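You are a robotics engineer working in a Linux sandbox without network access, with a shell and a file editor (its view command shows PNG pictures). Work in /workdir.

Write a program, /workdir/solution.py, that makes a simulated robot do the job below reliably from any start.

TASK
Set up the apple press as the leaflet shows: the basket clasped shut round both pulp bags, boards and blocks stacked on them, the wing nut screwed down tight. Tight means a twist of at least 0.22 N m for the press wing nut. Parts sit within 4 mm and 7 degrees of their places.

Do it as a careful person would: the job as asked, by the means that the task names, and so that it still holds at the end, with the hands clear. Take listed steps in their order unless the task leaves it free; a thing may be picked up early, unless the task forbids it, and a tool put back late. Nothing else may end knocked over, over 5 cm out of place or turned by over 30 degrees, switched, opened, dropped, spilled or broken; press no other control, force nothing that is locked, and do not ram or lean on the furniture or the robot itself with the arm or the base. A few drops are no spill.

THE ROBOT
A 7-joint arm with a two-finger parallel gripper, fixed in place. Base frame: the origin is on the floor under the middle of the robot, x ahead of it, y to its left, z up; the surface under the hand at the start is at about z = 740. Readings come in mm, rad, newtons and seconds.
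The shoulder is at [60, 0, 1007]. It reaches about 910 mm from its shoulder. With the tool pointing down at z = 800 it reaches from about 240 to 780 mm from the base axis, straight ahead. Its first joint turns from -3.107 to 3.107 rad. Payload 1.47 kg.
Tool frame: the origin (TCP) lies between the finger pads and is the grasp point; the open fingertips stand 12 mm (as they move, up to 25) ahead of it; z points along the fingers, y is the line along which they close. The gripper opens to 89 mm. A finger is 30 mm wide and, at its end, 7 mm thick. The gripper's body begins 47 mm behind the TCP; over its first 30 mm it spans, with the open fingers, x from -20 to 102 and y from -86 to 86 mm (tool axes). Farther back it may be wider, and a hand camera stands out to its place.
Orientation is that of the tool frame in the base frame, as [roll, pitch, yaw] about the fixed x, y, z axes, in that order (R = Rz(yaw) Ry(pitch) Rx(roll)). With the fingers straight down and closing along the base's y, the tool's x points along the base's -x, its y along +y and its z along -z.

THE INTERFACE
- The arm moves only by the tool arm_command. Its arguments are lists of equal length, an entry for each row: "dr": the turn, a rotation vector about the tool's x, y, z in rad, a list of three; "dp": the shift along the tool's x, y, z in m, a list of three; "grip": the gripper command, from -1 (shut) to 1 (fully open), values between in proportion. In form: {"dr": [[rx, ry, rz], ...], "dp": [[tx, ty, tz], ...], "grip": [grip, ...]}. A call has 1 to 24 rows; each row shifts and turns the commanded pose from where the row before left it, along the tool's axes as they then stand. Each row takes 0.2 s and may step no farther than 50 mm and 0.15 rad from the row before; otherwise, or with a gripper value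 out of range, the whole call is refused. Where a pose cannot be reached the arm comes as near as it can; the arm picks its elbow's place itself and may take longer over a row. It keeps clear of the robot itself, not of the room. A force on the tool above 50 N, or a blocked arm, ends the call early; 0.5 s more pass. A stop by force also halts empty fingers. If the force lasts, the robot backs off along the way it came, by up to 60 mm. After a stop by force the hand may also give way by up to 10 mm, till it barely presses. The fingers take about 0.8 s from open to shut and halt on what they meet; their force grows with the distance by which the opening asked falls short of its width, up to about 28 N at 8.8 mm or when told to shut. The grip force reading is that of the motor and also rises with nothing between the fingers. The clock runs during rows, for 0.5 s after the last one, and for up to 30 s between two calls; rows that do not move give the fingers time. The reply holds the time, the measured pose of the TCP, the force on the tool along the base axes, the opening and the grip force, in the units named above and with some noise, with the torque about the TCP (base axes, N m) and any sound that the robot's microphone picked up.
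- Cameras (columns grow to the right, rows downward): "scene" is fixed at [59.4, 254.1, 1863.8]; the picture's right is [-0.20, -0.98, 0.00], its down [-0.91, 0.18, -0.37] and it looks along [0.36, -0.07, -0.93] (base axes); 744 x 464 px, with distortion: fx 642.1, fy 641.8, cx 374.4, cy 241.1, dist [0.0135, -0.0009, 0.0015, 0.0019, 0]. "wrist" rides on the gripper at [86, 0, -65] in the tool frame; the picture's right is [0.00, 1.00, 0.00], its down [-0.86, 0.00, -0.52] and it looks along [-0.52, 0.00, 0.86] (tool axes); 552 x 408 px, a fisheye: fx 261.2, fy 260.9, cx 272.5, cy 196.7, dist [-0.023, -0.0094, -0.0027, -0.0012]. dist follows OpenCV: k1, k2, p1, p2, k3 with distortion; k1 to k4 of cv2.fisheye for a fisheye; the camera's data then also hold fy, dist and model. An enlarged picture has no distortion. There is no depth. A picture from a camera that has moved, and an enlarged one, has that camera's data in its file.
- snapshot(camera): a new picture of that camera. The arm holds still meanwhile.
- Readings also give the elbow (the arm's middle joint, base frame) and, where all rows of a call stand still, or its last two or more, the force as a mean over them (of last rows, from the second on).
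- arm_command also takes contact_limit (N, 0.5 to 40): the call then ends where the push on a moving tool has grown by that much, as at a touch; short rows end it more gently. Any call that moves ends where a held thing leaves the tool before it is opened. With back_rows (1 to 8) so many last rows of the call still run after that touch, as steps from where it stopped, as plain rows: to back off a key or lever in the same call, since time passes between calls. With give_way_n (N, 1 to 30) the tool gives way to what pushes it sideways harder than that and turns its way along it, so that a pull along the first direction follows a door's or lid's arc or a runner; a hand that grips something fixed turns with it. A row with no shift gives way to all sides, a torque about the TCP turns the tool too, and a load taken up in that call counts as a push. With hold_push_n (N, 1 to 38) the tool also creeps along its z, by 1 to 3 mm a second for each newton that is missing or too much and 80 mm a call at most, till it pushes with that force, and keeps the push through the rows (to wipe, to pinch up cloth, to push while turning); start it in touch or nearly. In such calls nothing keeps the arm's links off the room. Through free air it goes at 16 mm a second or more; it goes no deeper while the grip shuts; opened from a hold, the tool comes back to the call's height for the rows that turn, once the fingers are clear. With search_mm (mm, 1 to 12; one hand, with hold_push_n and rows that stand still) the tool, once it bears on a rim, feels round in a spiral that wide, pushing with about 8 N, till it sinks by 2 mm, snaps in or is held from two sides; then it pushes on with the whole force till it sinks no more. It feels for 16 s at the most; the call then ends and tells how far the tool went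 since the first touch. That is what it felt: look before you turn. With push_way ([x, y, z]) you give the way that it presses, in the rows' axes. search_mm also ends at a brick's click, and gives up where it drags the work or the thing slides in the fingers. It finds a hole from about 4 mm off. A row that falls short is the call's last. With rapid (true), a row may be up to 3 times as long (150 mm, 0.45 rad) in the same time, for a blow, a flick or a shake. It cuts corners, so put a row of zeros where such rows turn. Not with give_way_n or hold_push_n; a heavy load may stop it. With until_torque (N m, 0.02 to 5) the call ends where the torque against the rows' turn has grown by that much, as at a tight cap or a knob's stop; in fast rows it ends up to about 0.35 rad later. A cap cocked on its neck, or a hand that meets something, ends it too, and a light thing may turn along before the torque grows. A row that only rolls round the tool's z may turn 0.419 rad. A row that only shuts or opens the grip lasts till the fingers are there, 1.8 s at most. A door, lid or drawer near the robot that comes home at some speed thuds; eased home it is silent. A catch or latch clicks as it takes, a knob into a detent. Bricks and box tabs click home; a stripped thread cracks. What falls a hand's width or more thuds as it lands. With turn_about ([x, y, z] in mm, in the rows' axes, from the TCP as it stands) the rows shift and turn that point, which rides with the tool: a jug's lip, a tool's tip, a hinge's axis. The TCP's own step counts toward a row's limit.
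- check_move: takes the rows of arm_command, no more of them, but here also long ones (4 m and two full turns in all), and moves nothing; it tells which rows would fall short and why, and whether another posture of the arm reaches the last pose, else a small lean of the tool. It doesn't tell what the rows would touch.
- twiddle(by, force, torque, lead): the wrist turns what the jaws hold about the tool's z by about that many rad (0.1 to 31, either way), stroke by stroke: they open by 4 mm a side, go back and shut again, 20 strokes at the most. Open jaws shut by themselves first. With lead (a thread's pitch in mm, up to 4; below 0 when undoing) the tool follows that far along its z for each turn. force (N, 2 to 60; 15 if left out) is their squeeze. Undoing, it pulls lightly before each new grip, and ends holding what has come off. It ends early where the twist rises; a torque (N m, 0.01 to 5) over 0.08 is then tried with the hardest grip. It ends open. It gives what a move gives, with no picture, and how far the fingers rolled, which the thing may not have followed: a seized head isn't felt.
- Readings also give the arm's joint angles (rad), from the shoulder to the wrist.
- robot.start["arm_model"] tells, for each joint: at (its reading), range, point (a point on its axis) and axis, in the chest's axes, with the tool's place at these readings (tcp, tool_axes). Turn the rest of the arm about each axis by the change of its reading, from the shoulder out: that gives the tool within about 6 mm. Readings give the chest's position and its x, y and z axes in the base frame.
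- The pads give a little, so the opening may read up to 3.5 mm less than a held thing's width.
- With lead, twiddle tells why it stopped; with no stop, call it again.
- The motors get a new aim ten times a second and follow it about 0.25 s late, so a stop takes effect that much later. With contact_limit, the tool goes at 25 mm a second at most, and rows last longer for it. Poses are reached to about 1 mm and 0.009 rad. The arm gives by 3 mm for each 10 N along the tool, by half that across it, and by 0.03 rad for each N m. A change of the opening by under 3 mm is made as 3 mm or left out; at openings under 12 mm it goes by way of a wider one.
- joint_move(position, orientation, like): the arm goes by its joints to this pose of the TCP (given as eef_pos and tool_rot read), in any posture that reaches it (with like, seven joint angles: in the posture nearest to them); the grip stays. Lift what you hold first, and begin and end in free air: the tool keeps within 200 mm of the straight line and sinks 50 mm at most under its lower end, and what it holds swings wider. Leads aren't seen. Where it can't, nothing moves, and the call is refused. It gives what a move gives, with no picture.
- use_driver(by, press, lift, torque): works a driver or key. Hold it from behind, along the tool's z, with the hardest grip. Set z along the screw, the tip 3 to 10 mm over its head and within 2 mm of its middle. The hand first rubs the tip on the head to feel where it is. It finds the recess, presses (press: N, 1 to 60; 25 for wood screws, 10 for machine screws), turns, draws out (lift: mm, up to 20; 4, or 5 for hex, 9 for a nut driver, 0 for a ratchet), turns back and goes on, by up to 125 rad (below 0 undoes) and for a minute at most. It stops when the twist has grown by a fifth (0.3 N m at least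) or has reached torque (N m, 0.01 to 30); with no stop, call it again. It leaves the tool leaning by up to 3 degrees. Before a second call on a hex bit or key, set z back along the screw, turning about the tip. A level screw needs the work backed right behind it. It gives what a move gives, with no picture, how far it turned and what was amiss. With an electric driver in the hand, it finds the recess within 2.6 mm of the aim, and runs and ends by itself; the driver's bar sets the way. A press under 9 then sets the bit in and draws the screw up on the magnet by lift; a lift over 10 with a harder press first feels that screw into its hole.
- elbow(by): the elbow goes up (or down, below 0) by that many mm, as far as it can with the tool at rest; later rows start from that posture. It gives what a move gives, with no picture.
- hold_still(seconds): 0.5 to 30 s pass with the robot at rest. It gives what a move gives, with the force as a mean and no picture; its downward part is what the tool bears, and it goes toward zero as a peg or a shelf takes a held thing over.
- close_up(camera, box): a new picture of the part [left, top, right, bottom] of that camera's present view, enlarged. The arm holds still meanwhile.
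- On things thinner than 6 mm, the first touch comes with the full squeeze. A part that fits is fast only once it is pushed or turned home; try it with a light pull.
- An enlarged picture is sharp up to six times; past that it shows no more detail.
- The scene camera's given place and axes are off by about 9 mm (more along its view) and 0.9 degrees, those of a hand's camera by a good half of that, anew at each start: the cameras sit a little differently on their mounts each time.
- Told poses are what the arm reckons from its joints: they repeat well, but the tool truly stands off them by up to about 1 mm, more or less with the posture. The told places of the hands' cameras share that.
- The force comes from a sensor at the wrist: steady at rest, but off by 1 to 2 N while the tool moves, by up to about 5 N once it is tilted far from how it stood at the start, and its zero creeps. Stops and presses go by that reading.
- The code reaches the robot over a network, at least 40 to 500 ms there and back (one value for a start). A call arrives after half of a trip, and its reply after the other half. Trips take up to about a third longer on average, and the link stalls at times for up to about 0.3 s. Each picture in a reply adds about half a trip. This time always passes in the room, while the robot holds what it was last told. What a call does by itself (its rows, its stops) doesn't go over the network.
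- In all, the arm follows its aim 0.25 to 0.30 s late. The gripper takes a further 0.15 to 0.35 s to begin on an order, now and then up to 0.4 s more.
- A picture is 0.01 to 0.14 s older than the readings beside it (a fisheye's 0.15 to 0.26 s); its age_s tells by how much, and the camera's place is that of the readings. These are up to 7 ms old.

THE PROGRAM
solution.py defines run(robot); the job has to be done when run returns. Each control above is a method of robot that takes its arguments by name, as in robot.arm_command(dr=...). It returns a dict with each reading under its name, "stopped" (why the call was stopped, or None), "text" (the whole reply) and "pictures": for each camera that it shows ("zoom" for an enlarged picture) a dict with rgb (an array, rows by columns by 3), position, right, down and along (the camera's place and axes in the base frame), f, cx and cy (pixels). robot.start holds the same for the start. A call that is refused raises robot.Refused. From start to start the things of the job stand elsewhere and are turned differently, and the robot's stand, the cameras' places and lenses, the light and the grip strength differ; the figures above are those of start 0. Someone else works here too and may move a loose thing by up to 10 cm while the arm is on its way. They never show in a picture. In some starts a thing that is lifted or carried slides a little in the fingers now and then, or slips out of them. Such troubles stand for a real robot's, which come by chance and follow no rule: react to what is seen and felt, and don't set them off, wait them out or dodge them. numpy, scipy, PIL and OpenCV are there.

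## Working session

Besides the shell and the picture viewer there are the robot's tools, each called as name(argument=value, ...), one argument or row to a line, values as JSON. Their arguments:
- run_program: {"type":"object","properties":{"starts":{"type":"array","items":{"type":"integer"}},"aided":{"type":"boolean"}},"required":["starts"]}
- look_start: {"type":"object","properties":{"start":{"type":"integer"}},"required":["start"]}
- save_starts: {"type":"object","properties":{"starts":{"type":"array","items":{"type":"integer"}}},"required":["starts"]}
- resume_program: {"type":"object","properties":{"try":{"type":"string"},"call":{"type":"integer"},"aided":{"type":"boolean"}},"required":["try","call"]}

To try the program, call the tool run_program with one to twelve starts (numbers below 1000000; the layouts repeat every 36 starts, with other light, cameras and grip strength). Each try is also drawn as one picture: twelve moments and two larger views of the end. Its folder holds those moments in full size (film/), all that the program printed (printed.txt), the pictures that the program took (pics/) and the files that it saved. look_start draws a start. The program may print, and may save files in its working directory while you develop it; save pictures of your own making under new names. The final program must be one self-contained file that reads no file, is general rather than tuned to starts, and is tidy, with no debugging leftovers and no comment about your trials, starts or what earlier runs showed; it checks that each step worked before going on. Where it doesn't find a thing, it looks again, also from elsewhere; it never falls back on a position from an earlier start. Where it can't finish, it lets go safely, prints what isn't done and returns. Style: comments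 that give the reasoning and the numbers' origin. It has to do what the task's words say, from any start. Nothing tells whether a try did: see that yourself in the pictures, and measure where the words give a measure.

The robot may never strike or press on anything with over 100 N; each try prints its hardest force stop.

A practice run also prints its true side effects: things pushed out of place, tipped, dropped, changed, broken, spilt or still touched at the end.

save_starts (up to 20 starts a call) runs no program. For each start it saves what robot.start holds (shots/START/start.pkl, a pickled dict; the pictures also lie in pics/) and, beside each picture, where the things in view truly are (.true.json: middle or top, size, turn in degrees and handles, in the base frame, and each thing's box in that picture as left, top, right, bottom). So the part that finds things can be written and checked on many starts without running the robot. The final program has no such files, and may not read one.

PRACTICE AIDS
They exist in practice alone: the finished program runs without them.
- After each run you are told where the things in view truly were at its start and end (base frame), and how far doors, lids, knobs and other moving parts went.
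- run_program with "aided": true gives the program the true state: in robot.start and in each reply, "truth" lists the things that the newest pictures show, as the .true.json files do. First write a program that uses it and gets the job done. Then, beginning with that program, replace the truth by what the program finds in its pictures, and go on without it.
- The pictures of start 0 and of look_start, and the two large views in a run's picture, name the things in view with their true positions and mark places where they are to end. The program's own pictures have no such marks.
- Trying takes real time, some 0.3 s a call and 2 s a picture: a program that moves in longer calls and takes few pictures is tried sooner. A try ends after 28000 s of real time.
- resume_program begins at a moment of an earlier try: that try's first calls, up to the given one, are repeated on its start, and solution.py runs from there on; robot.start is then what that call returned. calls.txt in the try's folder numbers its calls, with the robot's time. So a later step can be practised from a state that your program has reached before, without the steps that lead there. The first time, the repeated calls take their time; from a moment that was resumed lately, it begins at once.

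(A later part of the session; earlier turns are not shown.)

```bash
cd /workdir; cat src/g_plan.py src/h_scout.py
```

```text
from f_find import *  # build: drop


# ---------------------------------------------------------------- grasps and ways

# T is the tool's pose in the part's frame; skew is how the part turns to the jaws as they close.
Grasp = collections.namedtuple("Grasp", "cost T width opening skew", defaults=[np.eye(4)])
Plan = collections.namedtuple("Plan", "cost grasp goal drop")

LET_GO = 6.0  # mm by which the jaws open to let go
LIFT = 30.0  # mm straight up after a grasp: a clasp stands 20 deep in its holder


def grasp(cost, tip, yaw, tilt, width, play):
    """A grasp in the part's frame, from where the middle of the fingertips is once they have closed."""
    R = pointing(yaw, tilt)
    return Grasp(cost, pose(tip - fingertip(width) * R[:, 2], R), width, min(width + 2 * play, FULL_GAP))


def corner_grasp(cost, corner, yaw, tilt, width, play):
    """A slanting grasp from where the middle of the pads' leading corner is, which is rounded by 4 mm."""
    return grasp(cost, corner + pointing(yaw, tilt) @ (-11 * np.sign(tilt), 0, 4), yaw, tilt, width, play)


def pad_below(x, z, tilt, top):
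    """The x of a 1 mm grid of pad points that lie under top, for a fingertip at x, z tilted toward +x."""
    across, up = np.meshgrid(np.arange(-14.5, 15), np.arange(1.5, 38))
    low = z + across * np.sin(tilt) + up * np.cos(tilt) < top
    return (x + across * np.cos(tilt) - up * np.sin(tilt))[low]


@functools.cache
def grasps(kind):
    """The ways to hold a part. They tilt only within the fingers' plane, and cost more the less pad bears."""
    top, found = HEIGHT[kind], []
    tilts = rad([0, 8, -8, 15, -15, 22, -22, 30, -30, 38, -38, 45, -45, 52, -52, 60, -60])
    for side, tilt in itertools.product((1, -1), tilts):
        yaw, lowest, toward = (1 - side) * np.pi / 2, 15 * abs(np.sin(tilt)), side * np.sign(tilt)
        if kind == "basket":
            for off in rad([0, 21, -21, 42, -42]):
                tip = (-58 * np.sin(off), 58 * np.cos(off), top - 20)
                found.append(grasp(2 * off ** 2, tip, yaw + off, tilt, 10, 8))
        elif kind in ("bag", "board"):
            # The inner finger has to pass beside the spindle, so the grip is off the middle.
            r, depths, enough = (52, (14, 19), 380) if kind == "bag" else (53.2, (6, 8, 10), 210)
            for x, depth in itertools.product((-34, -29, -25, -21, 0, 21, 25, 29, 34), depths):
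                touch = pad_below(x, top - depth, side * tilt, top)
                near = np.abs(touch).min()
                width = np.sqrt(r ** 2 - near ** 2) - 8
                weak = (near / 14) ** 2 + 6 * max(0, 1 - (np.abs(touch) < 48).sum() / enough)
                found.append(grasp(weak, (x, 8 + width / 2, top - depth), yaw, tilt, width, 7))
        elif kind == "block":
            for x, height in itertools.product((-30, -26, 0, 26, 30), (8, 11, 13)):
                found.append(grasp((x / 40) ** 2 + height / 12, (x, 0, max(height, lowest + 2)), yaw, tilt, 24, 7))
        elif kind == "clasp":
            # By its edges, so that the camera sees both prongs. A corner grasp also takes it where it lies.
            if abs(tilt) < rad(25):
                found.append(grasp(0, (0, 0, top - 10), yaw, tilt, 20, 7))
            else:
                found.append(corner_grasp(3, (-2.5 * toward, 0, 38), yaw, tilt, 20, 7))
        elif kind == "plate" and abs(tilt) < rad(35) and side > 0:
            found += [grasp(4 * tilt ** 2, (0, 0, 6.5 + lowest), rad(a), tilt, 27.6, 7) for a in range(0, 360, 30)]
        elif kind == "nut" and abs(tilt) < rad(35):
            found.append(grasp(4 * tilt ** 2, (0, 0, max(7, lowest + 2)), yaw, tilt, 31, 7))
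    return found


@functools.cache
def fetching_grasps(kind):
    """More ways to hold a part, good enough to fetch it from the end of the arm's reach or to roll it upright."""
    found = list(grasps(kind))
    middling = [g for g in found if kind in ("bag", "board", "block") and abs(apply(g.T, fingertip(g.width) * UP)[0]) < 1]
    for g, yaw, roll in itertools.product(middling, rad([0, 15, -15, 30, -30]), rad([0, 8, -8])):
        skew = nudged(np.eye(4), apply(g.T, fingertip(g.width) * UP), np.zeros(3), (roll, 0, yaw))
        opening = min(g.opening + 60 * abs(yaw) + 30 * abs(roll), FULL_GAP)
        if (yaw or roll) and clearance(hand(round(opening)), skew @ g.T, [(SHAPE[kind], np.eye(4))], 4) > 3.5:
            found.append(Grasp(g.cost + 6 * yaw ** 2 + 60 * roll ** 2, g.T, g.width, opening, skew))
    if kind == "block":
        # By its ends and aslant, so that a quarter turn in the fingers' plane rolls it over.
        for yaw, tilt in itertools.product(rad([90, -90]), rad([35, -35, 45, -45, 55, -55, 125, -125, 135, -135, 145, -145])):
            found.append(grasp(4, SHAPE[kind].middle - 3 * pointing(yaw, tilt)[:, 2], yaw, tilt, 84, 7))
    return found


def drop_for(g, goal, fixed, most):
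    """How far above its goal a part has to be let go for the opening hand to keep 2 mm clear, or None."""
    def clear(drop):
        T = shifted(goal @ g.T, drop * UP)
        return all(clearance(hand(round(gap)), T, fixed, 2) >= 2 for gap in (g.width, g.width + LET_GO))

    if clear(0):
        return 0.0
    if not clear(most):
        return None
    low, high = 0.0, most
    while high - low > 1:
        low, high = (low, (low + high) / 2) if clear((low + high) / 2) else ((low + high) / 2, high)
    return high


class Planner:
    """Finds grasps and ways among obstacles, given as (shape, pose) pairs, that the arm can follow."""

    def __init__(self, reach, table, obstacles):
        self.reach, self.table, self.obstacles = reach, table, obstacles
        # A map of heights in 5 mm cells, with everything grown sideways by two cells.
        top = np.full((520, 520), table, np.float32)
        for shape, T in obstacles:
            points = apply(T, shape.skin)
            np.maximum.at(top, self._cells(points), points[:, 2])
        self.top = cv2.dilate(top, cv2.getStructuringElement(cv2.MORPH_ELLIPSE, (5, 5)))

    @staticmethod
    def _cells(points):
        cells = (points[..., :2] / 5 + 260).astype(int).clip(0, 519)
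        return cells[..., 0], cells[..., 1]

    def headroom(self, T, body):
        """How far the points of body, in the frame T, are above whatever lies under them."""
        points = apply(T, body)
        return (points[:, 2] - self.top[self._cells(points)]).min()

    def within_reach(self, T, lift=lambda T: 0):
        """T, raised by lift(T) and drawn in toward the shoulder as far as the arm needs; or None."""
        bearing = self.reach.bearing(T[:3, 3])
        for inward in range(0, 300, 10):
            U = shifted(T, -inward * np.array([np.cos(bearing), np.sin(bearing), 0]))
            U = shifted(U, lift(U) * UP)
            if self.reach.slack(U) > 12 and self.reach.joints(U, 0.05) is not None:
                return U
        return None

    def perch(self, T, gap, height):
        """A pose in reach near T with the hand at least that high over the table and clear of all; or None."""
        body = hand(round(gap)).skin
        return self.within_reach(T, lambda U: max(0, 25 - self.headroom(U, body), self.table + height - apply(U, body)[:, 2].min()))

    def _strain(self, T, gap, leeway):
        """A cost for holding the tool at T, or None if that or the pose leeway from it is out of reach."""
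        if T[2, 2] > -0.47 or abs(T[2, 1]) > 0.45 or apply(T, hand(round(gap)).corners)[:, 2].min() < self.table - 1:
            return None
        joints = self.reach.joints(T)
        if joints is None or self.reach.joints(shifted(T, leeway)) is None:
            return None
        # A hand that leans back from its camera sees the work from above, which is better. It also
        # costs to stretch the arm, to straighten the wrist and to turn it near its end.
        tilt = heading(T)[1]
        return (tilt ** 2 * (1 if tilt > 0 else 3) + max(0, 40 - self.reach.slack(T)) / 15
                + max(0, 0.3 - abs(joints[5])) * 6 + max(0, abs(joints[6]) - 2.4) * 2)

    def plan(self, thing, choice, goals, leeway, fixed, most_drop):
        """The best Plan to take a thing by a grasp of the choice and lower it to one of the goals, or None.

        It must also be able to hover leeway off the goal, among the fixed obstacles there.
        """
        best, options = None, []
        for g in choice:
            take = thing.T @ g.skew @ g.T
            strain = self._strain(take, g.width, LIFT * UP)
            if strain is not None:
                options.append((g.cost + strain, g, take))
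        for cost, g, take in sorted(options, key=lambda option: option[0]):
            if best and cost >= best.cost:
                break
            room = min(clearance(hand(round(gap)), shifted(take, up * UP), self.obstacles, 12)
                       for gap, up in ((g.width, 0), (g.opening, 0), (g.opening, 20), (g.opening, 45)))
            for goal in goals if room > 2.5 else ():
                strain = self._strain(goal @ g.T, g.width, leeway)
                if strain is None or best and cost + 12 / room + strain >= best.cost + 1:
                    continue
                drop = drop_for(g, goal, fixed, most_drop)
                if drop is not None:
                    total = cost + 12 / room - 1 + strain + 0.08 * drop
                    if best is None or total < best.cost:
                        best = Plan(total, g, goal, drop)
        return best

    def route(self, start, end, body, margin, height):
        """Poses about 20 mm apart from start to end, as low and short as can be, or None.

        The points of body keep margin over all obstacles and height over the table. The way leaves and
        arrives straight up and down where it has to. Low ways keep a fall short if a part slips out.
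        """
        joints = [self.reach.joints(T, 0.02) for T in (start, end)]
        if joints[0] is None or joints[1] is None:
            return None
        # The wrist cannot turn round and round, so its angles at both ends tell which way to turn.
        change = joints[1] - joints[0]
        spin = change[0] - change[6] + wrap(heading(end)[0] - heading(start)[0] - change[0] + change[6])
        unspun = flat(0, 0, 0, -spin) @ end
        first, last = start[:2, 3], end[:2, 3]
        bends = [(first + last) / 2]
        if norm(last - first) > 100:
            bends += [*arc(90, n=6, at=first)[1:], *arc(130, n=10, at=last)[1:], *arc(220, n=10, at=last)[1:]]
        ways = []
        for bend in bends:
            legs = norm(bend - first), norm(last - bend)
            count = int(max(sum(legs) / 20, abs(spin) / 0.12, norm(turn_of(inv(start) @ unspun)) / 0.12)) + 1
            way = []
            for share in np.linspace(0, 1, count + 1):
                T = flat(0, 0, 0, share * spin) @ between(start, unspun, share)
                T[:2, 3] = [np.interp(share * sum(legs), np.cumsum([0, *legs]), xs) for xs in zip(first, bend, last)]
                low = apply(T, body)[:, 2].min() - self.table
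                way.append(shifted(T, max(margin - self.headroom(T, body), height - low) * UP))
            # Rising a step early and sinking a step late clears what lies between two poses.
            heights = np.array([T[2, 3] for T in way])
            heights = np.pad(heights, 1, "edge")[np.arange(count + 1)[:, None] + (0, 1, 2)].max(1)
            heights[[0, -1]] = np.maximum(heights[[0, -1]], (start[2, 3], end[2, 3]))
            for T, z in zip(way, heights):
                T[2, 3] = z
            length = sum(legs) + np.abs(np.diff([start[2, 3], *heights, end[2, 3]])).sum() / 2
            ways.append((length * (heights.mean() - min(start[2, 3], end[2, 3]) + 120), way))
        for _, way in sorted(ways, key=lambda entry: entry[0]):
            if all(self.reach.slack(T) > 8 for T in way) and all(self.reach.joints(T, 0.02) is not None for T in way):
                return [*way, end]
        return None
from g_plan import *  # build: drop


# ---------------------------------------------------------------- knowing where things are

COUNTS = dict(basket=2, bag=2, holder=1, clasp=2, board=2, nut=1, plate=1, block=4)
ALOFT = 280.0  # a height over the table that clears the spindle (215 mm) and the stands (264 mm)


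def rolled(kind, T, turn):
    """The pose of a part that has rolled over from T, by a turn in its own frame, and rests as low as before."""
    shape = SHAPE[kind]
    U = T @ nudged(np.eye(4), shape.middle, np.zeros(3), turn)
    return shifted(U, (apply(T, shape.corners)[:, 2].min() - apply(U, shape.corners)[:, 2].min()) * UP)


class Unfinished(Exception):
    """The job cannot go on."""


class Lost(Exception):
    """A thing is not where it was thought to be."""

    def __init__(self, thing):
        self.thing = thing


class Scout:
    """Keeps track of the stands, the loose parts, and the press with the parts that already sit in it."""

    def __init__(self, robot):
        self.arm = Arm(robot)
        self.eyes, self.reach = Eyes(robot, self.arm), self.arm.reach
        self.table, self.home, self.ground = TABLE, None, None
        self.stands, self.loose, self.press = [], [], []
        # How each kind of part may rest on the table; a clasp cannot stand without its holder.
        self.rests = {kind: [np.eye(4)] for kind in COUNTS} | dict(clasp=[rolled("clasp", np.eye(4), (0, np.pi / 2, 0))])

    @property
    def pan(self):
        return self.press[0]

    def others(self, but=None):
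        return [other for other in self.stands + self.loose + self.press if other is not but]

    def planner(self, but=None):
        return Planner(self.reach, self.table, [other.bulk for other in self.others(but)])

    def solids(self, but=None):
        """All things as (shape, pose) pairs, with the pan as the hollow thing that it is."""
        return [(other.shape, other.T) for other in self.others(but)]

    def travel(self, T, height=ALOFT):
        """Brings the empty hand to T, at least that high over the table on the way."""
        way = self.planner().route(self.arm.aim, T, hand(round(self.arm.gap)).skin, 25, height)
        if way is None or self.arm.go(*way, step=45, turn=0.14, rest=2):
            raise Unfinished("the hand found no free way")

    def outlook(self, bearing, r, tilt):
        """A pose 360 mm over the table, well above the stands, with the camera on the far side."""
        return pose((*self.reach.shoulder[:2] + r * np.array([np.cos(bearing), np.sin(bearing)]), TABLE + 360),
                    pointing(bearing, tilt))

    def sweep(self, bearings):
        """Fisheye views by turns of the near and the far part of the table."""
        views = []
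        for bearing, (r, tilt) in zip(rad(bearings), itertools.cycle([(350, 0.55), (510, 0.8)])):
            self.travel(self.outlook(bearing, r, tilt))
            views.append(self.eyes.look())
        return views

    def circle(self, place, sides):
        """Brings the camera to face a place from each of the sides that is in reach, pausing at each."""
        planner = self.planner()
        for side in sides:
            poses = [self.eyes.facing(place, self.reach.bearing(place) + side, tilt, 360) for tilt in (0, 0.15, 0.3, 0.45)]
            T = planner.perch(next((T for T in poses if self.reach.slack(T) > 20), poses[-1]), self.arm.gap, ALOFT)
            if T is not None:
                self.travel(T)
                yield

    def chart(self, views):
        """A Chart of the views; the first one also finds the table's outline."""
        if self.ground is None:
            spots = np.array([view.T[:2, 3] for view in views])
            chart = Chart(views, self.table, spots.min(0) - 430, spots.max(0) + 430)
            self.ground = chart.low, chart.high, chart.table_top()
        low, high, top = self.ground
        chart = Chart(views, self.table, low, high)
        chart.region = top.copy()
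        return chart

    def move_press(self, T):
        change = T @ inv(self.pan.T)
        for part in self.press:
            part.T = change @ part.T

    def feel_spindle(self):
        """Corrects the pan's height by a light touch on the spindle's top; returns whether it was there."""
        above = apply(self.pan.T, (SPINDLE_TOP + fingertip(0) + 15) * UP)
        self.arm.jaws(0)
        self.travel(pose(above, pointing(self.reach.bearing(above))), SPINDLE_TOP + 10)
        touched = self.arm.move(-25 * UP, step=1.5, contact_limit=3)
        if touched:
            self.move_press(shifted(self.pan.T, (self.arm.T[2, 3] - above[2] + 15) * UP))
        self.arm.move(60 * UP)
        self.arm.jaws(FULL_GAP)
        return touched

    def measure_pan(self):
        """Views the pan from four sides, which the first time also calibrates the camera; returns whether it matched."""
        shape = self.pan.shape
        views = [self.eyes.zoom(apply(self.pan.T, shape.corners))
                 for _ in self.circle(apply(self.pan.T, 70 * UP), (-2.3, -0.8, 0.8, 2.3))]
        if self.home is None:
            T, fit = self.eyes.calibrate_on_pan(views, self.pan.T, fine=False)
            self.move_press(T)
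            if len(views) < 3 or fit.support < 0.35 or not self.feel_spindle():
                return False
            T = self.eyes.calibrate_on_pan(views, self.pan.T, fine=False)[0]
            T, fit = self.eyes.calibrate_on_pan(views, turn_of_keys(views, T), fine=True)
        else:
            inside = [part.bulk for part in self.press[1:]]
            T = settle(views, shape, self.pan.T, inside, twist=0.1)[0]
            T, fit = settle(views, shape, T if inside else turn_of_keys(views, T), inside, slide=1, twist=1)
        self.move_press(T)
        # If it has been moved between two of the views, only some of them match.
        return all(settle([view], shape, T, [part.bulk for part in self.press[1:]], 1, 0.1)[1].support > 0.3 for view in views)

    def learn_pan(self, views):
        """Finds and measures the pan, and sweeps the table anew where that fails; returns the last wide views."""
        for _ in range(3):
            pans = pick_out(self.chart(views), [("pan", 1, [np.eye(4)])], self.stands)
            if pans:
                self.press = self.press or pans
                self.move_press(shifted(self.pan.T, (pans[0].T - self.pan.T)[:3, 3] * (1, 1, 0)))
                if self.measure_pan():
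                    self.home, self.table = self.pan.T, self.pan.T[2, 3]
                    return [self.eyes.frame(view) for view in views]
            views = self.sweep(np.linspace(86, -34, 8))
        raise Unfinished("the pan was not found")

    def gather(self, views):
        """Adds the missing parts that the views show."""
        chart = self.chart(views)
        chart.leave_out(self.pan, self.stands)
        known = collections.Counter(thing.kind for thing in self.others())
        known["clasp"] += 2 * (not known["holder"])
        wanted = [(kind, count - known[kind], self.rests[kind]) for kind, count in COUNTS.items() if count > known[kind]]
        found = pick_out(chart, wanted, self.others())
        self.loose += found
        for holder in (thing for thing in found if thing.kind == "holder"):
            self.loose += [Thing("clasp", holder.T @ flat(x, 0, 4), holder) for x in (-25, 25)]

    def survey(self):
        self.eyes.calibrate_on_fingers()
        # The arm starts with its elbow aside and its camera toward itself; all plans assume the elbow up.
        if not any(self.arm.swing(self.outlook(bearing, r, 0.3)) for r in (470, 540, 400) for bearing in (0, 0.4, -0.4)):
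            raise Unfinished("the arm could not raise its elbow")
        views = self.learn_pan(self.sweep(np.linspace(-42, 94, 9)))
        self.stands = find_stands(self.chart(views), views[1::2])
        self.gather(views)

    def forget(self, thing):
        self.loose = [other for other in self.loose if thing not in (other, other.holder)]

    def search(self, place):
        """Looks round a place from three sides, and brings what is known of the things there up to date."""
        self.arm.jaws(FULL_GAP)
        views = [self.eyes.look() for _ in self.circle(place, (-1.2, 0, 1.2))]
        if self.pan_gone(views):
            views = self.learn_pan(views)
        for thing in [thing for thing in self.loose if not thing.holder and norm(thing.middle - place) < 170]:
            if rate(thing, views, self.others(thing), slide=2, twist=2) < 0.8:
                self.forget(thing)
        self.gather(views)

    def sight(self, thing, view, slide):
        """Measures a loose part, or the holder that it stands in."""
        seen = thing.holder or thing
        before, screens = seen.T, [other.bulk for other in self.others(seen)]
        starts = [before] + [rolled("block", before, (np.pi / 2, 0, 0))] * (len(self.rests[seen.kind]) > 1)
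        seen.T, fit = max((settle([view], seen.shape, T, screens, slide, slide, widely=True) for T in starts),
                          key=lambda entry: entry[1].support)
        LOG("sight", seen.kind, seen.middle, seen.middle - apply(before, seen.shape.middle), f"{contrast(seen, [view], self.others(seen)):.2f} {fit.support:.2f}"); TRUE(self, seen, view)  # build: drop
        for rider in self.loose:
            if rider.holder is seen:
                rider.T = seen.T @ inv(before) @ rider.T
        # Colours shift in the hand's own shade, so well matching edges are proof enough.
        unseen = fit.support < 0.45 and contrast(seen, [view], self.others(seen)) + 0.7 * fit.support < 0.85
        if unseen or lean_of(inv(before) @ seen.T) > 1:
            raise Lost(seen)

    def free_spots(self, thing):
        """Places on the table in easy reach, the roomy ones near a thing first."""
        low, _, top = self.ground
        inland = cv2.distanceTransform(np.pad(top, 1).astype(np.uint8), cv2.DIST_L2, 5)[1:-1, 1:-1] * CELL > 70
        spots = np.argwhere(inland[::10, ::10]) * 10 * CELL + low
        spots = spots[np.abs(norm(spots - self.reach.shoulder[:2], axis=1) - 480) < 140]
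        taken = np.concatenate([apply(other.T, other.bulk[0].skin)[:, :2] for other in self.others(thing)])
        room = KDTree(taken).query(spots)[0] - norm((thing.shape.corners - thing.shape.middle)[:, :2], axis=1).max()
        order = np.argsort(norm(spots - thing.middle[:2], axis=1) - 6 * np.minimum(room, 60))
        return spots[order[room[order] > 15]]

    def fit_press(self, views, screens, kinds):
        """Fits the pan and the parts in it as one body; returns the pan's pose and the Fit.

        Its height and turn were measured from four sides and only a little is left to them, while the
        arm's own error shifts it by a millimetre or so from one posture to the next.
        """
        start = shifted(self.home, (self.pan.T - self.home)[:3, 3] * (1, 1, 0))

        def moved(x):
            return shifted(start, x[:3]) @ flat(0, 0, 0, x[3])

        terms = [term(view, part.shape, lambda x, U=inv(self.pan.T) @ part.T: moved(x) @ U,
                      screens + [(other.shape, other.T) for other in self.press if other is not part])
                 for view in views for part in self.press if part.kind in kinds]
        fit = Fit(terms, [1.5, 1.5, 0.5, 0.002], 5)
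        LOG("  press", moved(fit.x)[:3, 3], fit.x * (1, 1, 1, 57), f"{fit.support:.2f} n{fit.count:.0f}")  # build: drop
        return moved(fit.x), fit

    def pan_gone(self, views):
        """Whether the views show enough of the pan's place to tell that it is not there."""
        fit = self.fit_press(views, [other.bulk for other in self.loose + self.stands], ["pan"])[1]
        return fit.count > 150 and fit.support < 0.25

    def find_press(self, views, thing, kinds):
        """Moves the press to where pictures show it, which also show a part that is being put in."""
        T, fit = self.fit_press(views, [(thing.shape, thing.T)], kinds)
        if fit.support < 0.2:
            raise Lost(self.pan)
        self.move_press(T)
```

```bash
cd /workdir; cat src/i_job.py
```

```text
from h_scout import *  # build: drop


# ---------------------------------------------------------------- taking and carrying

class Hold:
    """A part in the jaws, with its pose T in the tool's frame and the tool's pose where it was taken."""

    def __init__(self, thing, g, tool):
        self.thing, self.grasp, self.source = thing, g, tool
        self.T, self.outline = inv(g.T), thing.shape

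    @property
    def body(self):
        return np.r_[hand(round(self.grasp.width)).skin, apply(self.T, self.thing.shape.skin)]

    def see_resting(self, view, screens):
        """Measures the part before it is lifted, while only its place and turn on its support are unknown.

        A curved part is pinched along a line only, and may or may not turn to the jaws as they close.
        """
        shape, before = self.thing.shape, self.thing.T
        T, fit = max((settle([view], shape, start, screens, 2, 4) for start in (before, before @ self.grasp.skew)),
                     key=lambda entry: entry[1].support)
        LOG("  resting", (inv(inv(self.grasp.T)) @ inv(view.tool) @ T)[:3, 3], np.degrees(turn_of(self.grasp.T @ inv(view.tool) @ T)), f"{fit.support:.2f}")  # build: drop
        self.T = inv(view.tool) @ T
        # Later pictures are compared with this one's outline, so that the model's own errors cancel.
        self.outline = traced(view, shape, inv(view.T) @ T, 1.5 if self.thing.kind == "bag" else 0.4)

    def see(self, view, screens):
        """Measures how the part has slid or swung in the plane of the pads, which leave it no other freedom."""
        def slid(x):
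            return nudged(self.T, fingertip(self.grasp.width) * UP, x[:3], x[3:])

        fit = fit_widely([term(view, self.outline, lambda x: view.tool @ slid(x), screens)],
                         [2, 0.4, 2, 0.008, 0.05, 0.015], 8, (3, 1, 3, 1, 3, 1))
        LOG("  held", fit.x * (1, 1, 1, 57, 57, 57), f"{fit.support:.2f} n{fit.count:.0f}")  # build: drop
        self.T = slid(fit.x)
        self.thing.T = view.tool @ self.T


class Porter(Scout):
    """Takes parts, carries them and sets them down."""

    def __init__(self, robot):
        super().__init__(robot)
        self.hold = None

    def check_hold(self):
        """Keeps the held part's pose up to date, and notices by the closing jaws if it has slipped out."""
        thing = self.hold.thing
        thing.T = self.arm.T @ self.hold.T
        if self.arm.gap < self.hold.grasp.width / 2 or "left the tool" in (self.arm.stopped or ""):
            LOG("SLIP", thing.kind, thing.middle)  # build: drop
            self.hold = None
            self.forget(thing)
            if thing.kind == "block":
                self.rests["block"] = [np.eye(4), rolled("block", np.eye(4), (np.pi / 2, 0, 0))]
            raise Lost(thing)

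    def follow(self, way, **options):
        stopped = self.arm.go(*way, **options)
        self.check_hold()
        if stopped:
            raise Lost(self.hold.thing)

    def grip(self, thing, g, take):
        """Brings the tool from just above a part down to take, grips the part and lifts it."""
        arm, opening = self.arm, self.arm.gap
        arm.go(shifted(take, LIFT * UP))
        if arm.go(take, step=4, contact_limit=5) and arm.T[2, 3] > take[2, 3] + 4:
            raise Lost(thing.holder or thing)
        if abs(arm.jaws(0) - g.width) > 4:
            arm.jaws(opening)
            self.forget(thing)
            raise Lost(thing)
        self.hold, thing.holder = Hold(thing, g, arm.T), None
        if thing.kind != "clasp":
            view = self.eyes.zoom(apply(thing.T, thing.shape.corners))
            self.hold.see_resting(view, self.solids(thing))
            self.check_hold(); TRUE(self, thing, view)  # build: drop
        self.follow([shifted(arm.aim, LIFT * UP)], step=8)

    def take(self, thing, g):
        """Looks at a loose part, grips it and lifts it."""
        self.arm.jaws(g.opening)
        tool = thing.T @ g.skew @ g.T
        lookout = self.planner().perch(self.eyes.facing(thing.middle, *heading(tool), 300), g.opening, 235)
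        if lookout is None:
            raise Unfinished(f"no view of the {thing.kind} is in reach")
        self.travel(lookout, 235)
        view = self.eyes.look()
        if self.pan_gone([view]):
            raise Lost(self.pan)
        self.sight(thing, view, 4)
        # A last look from just above, since the part may have been moved while the arm came down.
        self.travel(shifted(thing.T @ g.skew @ g.T, LIFT * UP), 0)
        seen = thing.holder or thing
        self.sight(thing, self.eyes.zoom(apply(seen.T, seen.shape.corners)), 2.5)
        self.grip(thing, g, thing.T @ g.skew @ g.T)

    def way_to(self, T):
        """A low way for the tool with its part to T, or as near to it as the arm reaches."""
        planner = self.planner(self.hold.thing)
        end = planner.within_reach(T)
        way = None if end is None else planner.route(self.arm.aim, end, self.hold.body, 14, 25)
        if way is None:
            raise Unfinished(f"no way to carry the {self.hold.thing.kind} was found")
        return way

    def shows_press(self, T):
        """Whether the camera would see a good part of the pan's rim, with the tool and the held part at T."""
        points = apply(inv(T) @ self.pan.T, level(arc(90, n=24), 57))
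        inside = self.eyes.first.holds(self.eyes.first.pixels(apply(inv(self.eyes.mount), points)), 20)
        eye = self.eyes.mount[:3, 3]
        behind = self.hold.thing.shape.hides(apply(inv(self.hold.T), eye), apply(inv(self.hold.T), points))
        return (inside & ~behind).mean() > 0.4

    def carry(self, goal):
        """Carries the part to the press, with a look at the pan on the way, before it could strike a moved one."""
        way = self.way_to(goal @ inv(self.hold.T))
        showing = [k for k, T in enumerate(way[:-1]) if self.shows_press(T)]
        # The pan's radius, 100 mm that it may have been moved, and half a basket.
        afar = [k for k in showing if norm(way[k][:2, 3] - self.pan.T[:2, 3]) > 270]
        for k in afar[-1:] or showing[:1]:
            self.follow(way[:k + 1], step=25)
            way = way[k + 1:]
            if self.pan_gone([self.eyes.zoom(apply(self.pan.T, self.pan.shape.corners))]):
                raise Lost(self.pan)
        self.follow(way, step=25)

    def let_go(self):
        self.hold = None
        self.arm.jaws(self.arm.gap + LET_GO)
        self.arm.move(LIFT * UP, step=8)

    def set_down(self, T):
        """Brings the tool over T, lowers the part till it touches, and lets go."""
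        self.follow(self.way_to(shifted(T, LIFT * UP)), step=25)
        self.arm.go(shifted(T, -4 * UP), step=2, contact_limit=4)
        self.check_hold()
        self.let_go()

    def fetch(self, thing):
        """Sets a part upright on a free spot in easy reach."""
        middle = thing.shape.middle
        spots = self.free_spots(thing)[::6] if thing.kind != "clasp" else []
        # A block on its side may be rolled either way.
        ups = [np.eye(4)] + [rolled("block", np.eye(4), (np.pi, 0, 0))] * (thing.kind == "block")
        for spot in spots[:4]:
            goals = [flat(*spot, self.table, yaw) @ flat(-middle[0], -middle[1], 0) @ up
                     for yaw in rad(np.arange(0, 360, 30)) for up in ups]
            plan = self.planner(thing).plan(thing, fetching_grasps(thing.kind), goals, LIFT * UP, self.solids(thing), 0)
            if plan:
                LOG("== fetch", thing.kind, spot, f"cost {plan.cost:.1f}", np.degrees(turn_of(plan.grasp.skew)), np.degrees(heading(thing.T @ plan.grasp.skew @ plan.grasp.T)))  # build: drop
                self.take(thing, plan.grasp)
                self.set_down(plan.goal @ inv(self.hold.T))
                self.forget(thing)
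                self.search(np.r_[spot, self.table + 30])
                return
        raise Unfinished(f"no way to take the {thing.kind} was found")


# ---------------------------------------------------------------- the job

# What goes where, in the leaflet's order: a kind of part and its seats in the pan's frame. Halves are
# aimed outward by half their play, so that they clear each other, the keys and the spindle.
HALF_TURN = flat(0, 0, 0, np.pi)
STEPS = [(kind, [seat] if kind in ("plate", "nut") else [seat, HALF_TURN @ seat]) for kind, seat in [
    ("basket", flat(0, 1.3, FLOOR)), ("clasp", flat(EYE_X, 0, 98)), ("bag", flat(0, 0.8, FLOOR)),
    ("board", flat(0, 1.4, 130)), ("block", flat(21, 0, 144, np.pi / 2)), ("block", flat(0, 21, 164)),
    ("plate", flat(0, 0, 184)), ("nut", flat(0, 0, SPINDLE_TOP - 2))]]
# The turns, in degrees, after which a part sits just as well.
ALIKE = dict(clasp=180, block=180, plate=30, nut=30)
# How high over its seat a part is lined up: about 10 mm over the rim, eye or spindle that it has to pass.
HOVER = dict(basket=24, clasp=35, bag=104, board=18, block=12, plate=41, nut=12)
# How far a part may be let go over its seat where the fingers do not fit into the basket or between blocks.
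MOST_DROP = dict(bag=33, board=5, block=3)
# Where to aim, one try after the other, when a part lands on a rim: the play is only about 1 mm each way.
RETRIES = [(0, 0), (0, 1), (0, -1), (1.5, 0), (-1.5, 0), (0, 2), (2.5, 1), (-2.5, 1), (0, -2)]
NUT_SEAT, PITCH = 200.0, 1.75  # the plate's top, and the lead of the M12 spindle
TIGHT = 0.33  # N m: half as much again as the 0.22 asked for, since the reading is good to only 0.03


class Job(Porter):
    """Builds up the press."""

    def __init__(self, robot):
        super().__init__(robot)
        self.steps, self.faults = [(kind, list(seats)) for kind, seats in STEPS], []

    def look_at(self, thing, seat, spindle):
        """An enlarged picture of a part and of its seat with 20 mm round it, and maybe of the spindle's top."""
        corners = thing.shape.corners
        around = corners + 20 * np.sign(corners - thing.shape.middle) * (1, 1, 0)
        top = disc(10, SPINDLE_TOP, SPINDLE_TOP, 4 * spindle)
        return self.eyes.zoom(np.r_[apply(thing.T, corners), apply(self.pan.T, np.r_[apply(seat, around), top])])

    def measure(self, seat):
        """Finds the held part and the press in one picture, so that the camera's errors cancel."""
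        self.check_hold()
        thing = self.hold.thing
        on_spindle = thing.kind in ("plate", "nut")
        view = self.look_at(thing, seat, on_spindle)
        self.hold.see(view, self.solids(thing))
        self.find_press([view], thing, ["pan"] if on_spindle else ["pan", "basket", "board", "block"])
        TRUE(self, thing, view)  # build: drop

    def line_up(self, seat):
        """Hovers the part right over its seat, given in the pan's frame."""
        thing = self.hold.thing
        for _ in range(4):
            self.measure(seat)
            hover = shifted(self.pan.T @ seat, HOVER[thing.kind] * UP)
            off = norm((apply(hover, thing.shape.corners) - apply(thing.T, thing.shape.corners))[:, :2], axis=1).max()
            self.arm.go(hover @ inv(self.hold.T), step=10, rest=2)
            if off < 2.5:
                break

    def lower(self, goal, drop):
        """Lowers the part till it touches or is drop over its goal; returns whether it got there."""
        kind, put = self.hold.thing.kind, shifted(goal @ inv(self.hold.T), drop * UP)
        # Clasp, bag and plate may rub on their way in. For the rest, more force would only swing them in the fingers.
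        limit = dict(clasp=6, bag=6, plate=8).get(kind, 3)
        if self.arm.aim[2, 3] < put[2, 3] + 45 or not self.arm.go(shifted(put, 40 * UP), step=4, contact_limit=limit):
            self.check_hold()
            self.arm.go(put if drop else shifted(put, -6 * UP), step=1.5, contact_limit=limit)
        self.check_hold()
        short = self.arm.T[2, 3] - put[2, 3]
        LOG("  lowered", (self.arm.T - put)[:3, 3], "drop", round(drop, 1), bool(self.arm.stopped))  # build: drop
        # Rims, keys and eyes stand 6 mm or more over a seat; a board is let go before it is that far in.
        return not self.arm.stopped if kind == "board" else short < 3.5

    def insert(self, seat, drop):
        """Lowers the held part into its seat, aiming a little differently each time that it lands on a rim."""
        kind = self.hold.thing.kind
        for x, y in RETRIES:
            aim = seat @ flat(x, y, 0)
            self.line_up(aim)
            if self.lower(self.pan.T @ aim, drop):
                return
            self.arm.go(shifted(self.pan.T @ aim @ inv(self.hold.T), HOVER[kind] * UP), step=8)
        raise Unfinished(f"a {kind} would not go into its place")

    def inspect(self, thing, seat):
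        """Measures a part that has been let go; returns by what shift and how many degrees it is off its seat.

        Seen from straight over the spindle, its place does not depend on any height; a second view tells those.
        """
        thing.T = self.pan.T @ seat
        views = [self.look_at(thing, seat, False)]
        R = pointing(heading(self.arm.aim)[0], 0.26)
        above = self.planner().perch(pose(apply(self.pan.T, 370 * UP) - R @ self.eyes.mount[:3, 3], R), self.arm.gap, 235)
        if above is not None:
            self.travel(above, 0)
            views.append(self.look_at(thing, seat, True))
        self.find_press(views, thing, ["pan"])
        goal = self.pan.T @ seat
        middle = apply(goal, thing.shape.middle)
        terms = [term(view, thing.shape, lambda x: nudged(goal, middle, x[:3], x[3:]), self.solids(thing)) for view in views]
        fit = Fit(terms, [1.5, 1.5, 1.2, 0.02, 0.02, 0.3 if thing.kind == "nut" else 0.03], 7)
        if fit.support < 0.4:
            fit = max(fit, Fit(terms, [6, 6, 4, 0.05, 0.05, 0.3], 22), key=lambda fit: fit.support)
        thing.T = nudged(goal, middle, fit.x[:3], fit.x[3:])
        LOG("  seated", fit.x * (1, 1, 1, 57, 57, 57), f"{fit.support:.2f} n{fit.count:.0f}"); TRUE(self, thing, views[-1])  # build: drop
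        if fit.support < 0.2:
            raise Lost(thing)
        return fit.x[:3], np.degrees(norm(fit.x[3:5] if thing.kind in ("plate", "nut") else fit.x[3:]))

    def seat(self, thing, plan):
        """Brings a part to its seat, checks it there, and takes it again if it does not sit well."""
        seat, kind = inv(self.pan.T) @ plan.goal, thing.kind
        outward = (apply(plan.goal, thing.shape.middle) - self.pan.T[:3, 3]) * (1, 1, 0)
        if kind in ("plate", "nut"):
            # A part for the spindle first waits aside, so that the camera sees the spindle's top past it.
            outward = -(plan.goal @ plan.grasp.T)[:3, 0] * (1, 1, 0) * 1.4
        else:
            outward /= norm(outward)
        self.take(thing, plan.grasp)
        self.carry(shifted(plan.goal, 40 * outward + (HOVER[kind] + 8) * UP))
        aim = seat
        for tries_left in (2, 1, 0):
            try:
                self.insert(aim, plan.drop)
            except Lost:
                # A part that has slipped out over its seat may well have landed in it.
                if self.hold:
                    raise
                self.arm.jaws(plan.grasp.width + LET_GO)
                self.arm.move(LIFT * UP, step=8)
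            else:
                if kind == "nut":
                    seat = self.tighten()
                self.let_go()
            shift, turn = self.inspect(thing, seat)
            # Only blocks lie free, and so are held to half the 4 mm allowed; the others are guided by their seats.
            good = norm(shift[:2]) < (2 if kind == "block" else 3.3) and abs(shift[2]) < 3 and turn < 4
            drop = max(0, plan.drop - shift[2])
            if good or kind == "nut" or drop > 6 or not tries_left:
                break
            take = shifted(thing.T @ plan.grasp.T, drop * UP)
            self.travel(shifted(take, LIFT * UP), 0)
            self.grip(thing, plan.grasp, take)
            if kind == "block" and norm(shift) < 5:
                aim = shifted(aim, -0.5 * (inv(self.pan.T)[:3, :3] @ shift) * (1, 1, 0))
        if abs(shift[2]) > 5:
            raise Unfinished(f"a {kind} is not down in its place")
        if norm(shift) > 4 or turn > 7:
            self.faults.append(f"a {kind} sits {norm(shift):.1f} mm and {turn:.0f} degrees off its place")

    def screw(self, angle, step, rest=0, **options):
        """Turns the tool clockwise round the spindle; returns why it was stopped, or None."""
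        axis, count = inv(self.arm.aim) @ pose(self.pan.T[:3, 3]), int(abs(angle) / step) + 1
        return self.arm.rows([axis @ flat(0, 0, 0, -angle / count) @ inv(axis)] * count + [np.eye(4)] * rest, **options)

    def tighten(self):
        """Runs the nut down by half turns and tightens it; returns its pose in the pan's frame."""
        arm, g = self.arm, self.hold.grasp
        height, zero = arm.T[2, 3], arm.torque[2]
        seated = height - (self.hold.thing.T[2, 3] - self.pan.T[2, 3] - NUT_SEAT)
        # From the spindle's top it is 15 mm at the most, or 17 half turns.
        for _ in range(24):
            angle = 2.0 - arm.joints[6]
            height = max(seated, height - PITCH * angle / (2 * np.pi))
            # A light push lets the thread catch. Running free, the twist stays under 0.06 N m.
            if self.screw(angle, 0.135, hold_push_n=4, until_torque=0.1):
                arm.aim = arm.T
                while arm.joints[6] < 2.85:
                    self.screw(0.018, 0.02, rest=2)
                    LOG("slow", arm.joints[6].round(2).item(), (arm.torque[2] - zero).round(2).item(), round(arm.T[2, 3] - seated, 1))  # build: drop
                    if arm.torque[2] - zero > TIGHT:
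                        return flat(0, 0, NUT_SEAT, yaw_of(inv(self.pan.T) @ arm.T @ inv(g.T)))
            LOG("stroke", arm.joints[6].round(2).item(), (arm.torque[2] - zero).round(2).item(), round(arm.T[2, 3] - seated, 1), round(height - seated, 1))  # build: drop
            # The open fingers rise over the wings, go back by half a turn and grip the hub again.
            self.hold = None
            again = pose((*self.pan.T[:2, 3], height), pointing(heading(arm.T)[0] + np.pi))
            arm.aim = arm.T
            arm.jaws(g.opening)
            arm.rows([pose((0, 0, -12))] * 2 + [pose(turn=(0, 0, -np.pi / 8))] * 8)
            arm.go(shifted(again, 24 * UP), again, step=10)
            zero = arm.torque[2]
            if abs(arm.jaws(0) - g.width) > 6:
                raise Unfinished("the nut could not be gripped again")
        raise Unfinished("the nut did not get tight")

    # ------------------------------------------------------------ the steps

    def plan(self, thing, seat):
        """A Plan for a part to a seat in the pan's frame, or None."""
        goal, choice = self.pan.T @ seat, grasps(thing.kind)
        if thing.kind == "board":
            # A board fits its basket half with only 1.5 mm to spare, so it goes by where that half stands.
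            half = min((part for part in self.press if part.kind == "basket"),
                       key=lambda part: norm(part.middle - apply(goal, thing.shape.middle)))
            goal = flat(*apply(half.T, (0, 0.2, 0))[:2], goal[2, 3], yaw_of(half.T))
        elif thing.kind == "nut":
            choice = [g for g in choice if g.T[2, 2] < -0.999]
        goals = [goal @ flat(0, 0, 0, rad(yaw)) for yaw in range(0, 360, ALIKE.get(thing.kind, 360))]
        plan = self.planner(thing).plan(thing, choice, goals, HOVER[thing.kind] * UP, self.solids(thing),
                                        MOST_DROP.get(thing.kind, 0))
        if plan and thing.kind == "nut":
            # With the wrist wound back, the first stroke takes the nut well onto its thread.
            wrist = self.reach.joints(plan.goal @ plan.grasp.T)[6]
            plan = plan._replace(goal=plan.goal @ flat(0, 0, 0, wrist + 2.2))
        return plan

    def fill(self, kind, seats):
        """Works toward filling one of the seats with the nearest part of the kind."""
        things = [thing for thing in self.loose if thing.kind == kind]
        if not things:
            # A clasp may still be in its holder, and is counted again with it.
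            self.loose = [thing for thing in self.loose if (kind, thing.kind) != ("clasp", "holder")]
            self.gather(self.sweep(np.linspace(86, -34, 8)))
            if kind not in (thing.kind for thing in self.loose):
                raise Unfinished(f"a {kind} was not found")
            return
        thing = min(things, key=lambda thing: norm(thing.middle - self.pan.middle))
        plans = [(plan, k) for k, seat in enumerate(seats) if (plan := self.plan(thing, seat))]
        if not plans:
            self.fetch(thing)
            return
        plan, k = min(plans, key=lambda entry: entry[0].cost)
        LOG("==", kind, f"cost {plan.cost:.1f} drop {plan.drop:.0f}", np.degrees(heading(thing.T @ plan.grasp.T)), np.degrees(heading(plan.goal @ plan.grasp.T)), plan.grasp.T[:3, 3])  # build: drop
        self.seat(thing, plan)
        del seats[k]
        self.forget(thing)
        self.press.append(thing)

    def put_back(self):
        """Sets the part in hand, if any, down where it was taken."""
        if self.hold:
            with contextlib.suppress(Lost):
                self.set_down(self.hold.source)

    def work(self):
        for kind, seats in self.steps:
            for _ in range(12):
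                if seats:
                    HOOK("step", self)  # build: drop
                    try:
                        self.fill(kind, seats)
                    except Lost as lost:
                        LOG("LOST", lost.thing.kind)  # build: drop
                        self.put_back()
                        self.arm.move(LIFT * UP, step=8)
                        self.search(np.r_[lost.thing.middle[:2], self.table + 30])
            if seats:
                raise Unfinished(f"a {kind} did not stay in its place")

    def leave(self):
        """Frees the hand without letting anything fall, and takes it up and away from the work."""
        with contextlib.suppress(Unfinished):
            self.put_back()
        if self.hold:
            self.arm.move(-300 * UP, step=4, contact_limit=4)
        if self.arm.grip < -0.99:
            self.let_go()
        with contextlib.suppress(Unfinished):
            self.travel(self.outlook(self.reach.bearing(self.arm.T[:3, 3]), 330, 0.3))


def run(robot):
    job = Job(robot)
    try:
        job.survey()
        job.work()
    except Unfinished as trouble:
        print(f"Stopped, since {trouble}.")
    job.leave()
    job.eyes.look(); HOOK('end', job)  # build: drop
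    for fault in job.faults + [f"{len(seats)} x {kind} not in place" for kind, seats in job.steps if seats]:
        print("Not done:", fault)
```

```bash
cd /workdir; ls runs | tail -8; ls runs/024*; cat dev/s.sh; cat dev/sm.py; cat dev/ov.py; cat dev/probe.py; cat dev/fin.py; cat dev/t15.py
```

```text
020_start0
020_start8
021_start0
021_start8
022_start0
023_start0
024_start15
024_start8
runs/024_start15:
calls.txt
ck107.pkl
ck128.pkl
ck162.pkl
ck185.pkl
ck211.pkl
ck237.pkl
ck264.pkl
ck288.pkl
ck311.pkl
ck334.pkl
ck357.pkl
ck380.pkl
ck394.pkl
ck40.pkl
ck419.pkl
ck444.pkl
ck59.pkl
ck83.pkl
film
film.png
fits.pks
log.txt
pics
pics.pks
printed.txt
solution.py

runs/024_start8:
calls.txt
ck116.pkl
ck142.pkl
ck164.pkl
ck189.pkl
ck217.pkl
ck256.pkl
ck280.pkl
ck303.pkl
ck314.pkl
ck325.pkl
ck336.pkl
ck347.pkl
ck358.pkl
ck369.pkl
ck380.pkl
ck391.pkl
ck40.pkl
ck402.pkl
ck413.pkl
ck69.pkl
ck93.pkl
film
film.png
fits.pks
log.txt
pics
pics.pks
printed.txt
solution.py
#!/bin/bash
# s.sh RUN pattern lines : terse log
python /workdir/dev/sm.py "$@" | sed -E 's/ P \[[^]]*\] ([0-9.]+) n[0-9]+/ P\1/; s/ lean 0.0\/0//g; s/ (basket|clasp|bag|board|block|plate|nut|holder) \[/ [/; s/checkpoint/ck/; s/ err//' | cut -c1-170
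import sys,re
# compact summary of a log: python sm.py RUN [from-pattern] [max lines]
L=[re.sub(r'\s+',' ',l).replace('[ ','[').replace(' ]',']').replace('-0. ','0 ').replace('. ',' ').replace('.]',']').strip() for l in open(f'/workdir/runs/{sys.argv[1]}/log.txt') if not re.match(r'\s+\d',l)]
L=[l for l in L if not l.startswith(('found','stand','passed'))]
if len(sys.argv)>2: L=L[next(i for i,l in enumerate(L) if re.search(sys.argv[2],l)):]
out=''
for l in L[:int(sys.argv[3]) if len(sys.argv)>3 else 999]:
    if l.startswith('press'): l='P'+l[l.index(']')+1:]
    if l.startswith('sight'): l='sight'+l[l.index(']')+1:]
    out+=(' ' if l.startswith(('P ','#','==')) and not out.endswith(')') else '\n')+l
print(out)
from dv import *
def fits(run):
    out={}
    with open(f'/workdir/runs/{run}/fits.pks','rb') as f:
        while True:
            try: d=pickle.load(f); out[d['n']]=d
            except EOFError: return out
def view_of(run,n,P=None,F=None):
    P=P or stream(run); F=F or fits(run); f=Fake(run); f.pics=P; e=Eyes(f,f); e.nudge=F[min(F,key=lambda k:abs(k-n))]['nudge']; f.gap=P[n]['gap']; f.T=P[n].get('arm',View(P[n]).told@inv(e.mount)); return e._view(P[n]),e
if __name__=='__main__':
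    run=sys.argv[1]; P=stream(run); F=fits(run); ims=[]; up=float(sys.argv[2])
    for a in sys.argv[3:]:
        n=int(a.rstrip('r')); v,e=view_of(run,n,P,F); im=cv2.resize(bright(v.rgb,.8),None,fx=up,fy=up,interpolation=cv2.INTER_CUBIC)
        if n in F and not a.endswith('r'):
            th=[(SHAPE[k],inv(v.T)@T) for k,T in F[n]['things'] if k!='stand']
            for i,(sh,T) in enumerate(th): im=draw(v,sh,T,th[:i]+th[i+1:],up=up,img=im)
        cv2.putText(im,str(n),(5,20),0,.7,(255,0,0),2); ims.append(im)
    mont(ims,'/workdir/tmp/a.png',min(len(ims),max(1,int(1700/552/up))))
"""practice-only logging against the truth"""
from tr import *
import pickle
NAME={v[0]:k for k,v in KIND.items()}; NAME['holder']='clasp holder'
class Spy:
    def __init__(s,robot): s.r=robot; s.start=robot.start; s.Refused=robot.Refused; STATE['truth']=robot.start.get('truth')
    def __getattr__(s,name):
        def call(**k):
            STATE['calls']=STATE.get('calls',0)+(name!='check_move'); r=getattr(s.r,name)(**k)
            if r.get('truth'): STATE['truth']=r['truth']
            return r
        return call
def compare(job,thing,view):
    pickle.dump(dict(n=view.number,nudge=job.eyes.nudge,things=[(t.kind,t.T) for t in job.others(thing)+[thing]],press=len(job.press)),open('fits.pks','ab'))
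    tr=STATE['truth'] or []; out=[]
    for t in (thing,job.pan):
        c=[u for u in tr if u['name']==NAME[t.kind]]
        if not c or t.kind=='pan' and norm(thing.middle[:2]-t.middle[:2])>130: continue
        off=dict(pan=(0,0,107),basket=(0,31,47),bag=(0,30,44),board=(0,30.5,7)).get(t.kind,t.shape.middle); m=apply(t.T,off)
        ce=lambda u:np.array(u['centre'])+(apply(flat(0,0,0,rad(u['yaw'])),(0,9,0)) if t.kind=='pan' else 0)
        u=min(c,key=lambda u:norm(ce(u)-m)); out.append(f"{t.kind} {m-ce(u)} y{np.degrees(wrap(2*(yaw_of(t.T)-rad(u['yaw']))))/2:.1f} lean {np.degrees(lean_of(t.T)):.1f}/{u['tilt']}")
    LOG('    #%d err'%view.number,*out)

def on_step(job):
    e=job.eyes; r=job.arm.robot; job.arm.robot=e.robot=None; keep=e.fingers,e.first.tones,e.first.materials; e.fingers=[]; e.first.tones=e.first.materials=None
    sh=[(t,t.shape) for t in job.others()]
    for t,_ in sh: t.shape=None
    pickle.dump(job,open(f"ck{STATE['calls']}.pkl",'wb')); job.arm.robot=e.robot=r; e.fingers,e.first.tones,e.first.materials=keep; LOG('checkpoint',STATE['calls'])
    for t,x in sh: t.shape=x
def restore(robot,run,call):
    job=pickle.load(open(f'/workdir/runs/{run}/ck{call}.pkl','rb')); job.arm.robot=job.eyes.robot=robot; STATE['calls']=call
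    for t in job.others(): t.shape=SHAPE[t.kind]
    return job
def on_end(job):
    from fin import final
    tr=STATE['truth']
    if tr and any(t['name']=='press pan' for t in tr): print('FINAL',final([(t['name'],t['centre'],t['yaw']) for t in tr]))
# final errors from the text that run_program prints (pasted on stdin)
import sys,re,numpy as np
def final(things):
    pan=[t for t in things if t[0]=='press pan'][0]; a=np.radians(pan[2]); R=np.array([[np.cos(a),-np.sin(a)],[np.sin(a),np.cos(a)]]); o=np.array(pan[1][:2])+R@(0,9); out=[]
    N={'basket half':[(0,31,89,0)],'steel clasp':[(72,0,123,0)],'apple pulp bag':[(0,30,86,0)],'half-moon board':[(0,30.5,137,0)],'press block':[(21,0,154,90),(0,21,174,0)],'thrust plate':[(0,0,192,None)],'press wing nut':[(0,0,212,None)]}
    for n,c,y in things:
        if n in N:
            p=np.r_[R.T@(np.array(c[:2])-o),c[2]-740]; d,w=min(((s*p[:2]-q[:2],p[2]-q[2]),q[3]) if 0 else (np.r_[s*p[:2]-q[:2],p[2]-q[2]].tolist(),q[3]) for q in N[n] for s in(1,-1)) if 0 else min(((np.r_[s*p[:2]-q[:2],p[2]-q[2]],q[3]) for q in N[n] for s in(1,-1)),key=lambda e:np.linalg.norm(e[0]))
            t=0 if w is None else (y-pan[2]-w+90)%180-90; out.append(f"{n.split()[-1]}({d[0]:.0f},{d[1]:.0f},{d[2]:.0f},{t:.0f}d)"+('!!' if np.linalg.norm(d)>4 or abs(t)>7 else ''))
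    return ' '.join(out).replace('-0','0')
from dv import *
import i_job,probe
from i_job import *
job=probe.restore(None,'021_start0',388); R=job.reach; np.set_printoptions(precision=2); print(R.range[3])
for x,z in ((240,800),(260,800),(280,800),(300,800),(300,765),(334,772),(300,1000),(250,1000)): print(x,z,R.joints(pose((x,0,z),pointing(0)),-1))
from tr import *
print(sorted(round(norm(np.array(t['centre'][:2])-(60,0))) for s in range(24) for t in truth_of(s) if t['name'] in KIND)[:12])
```

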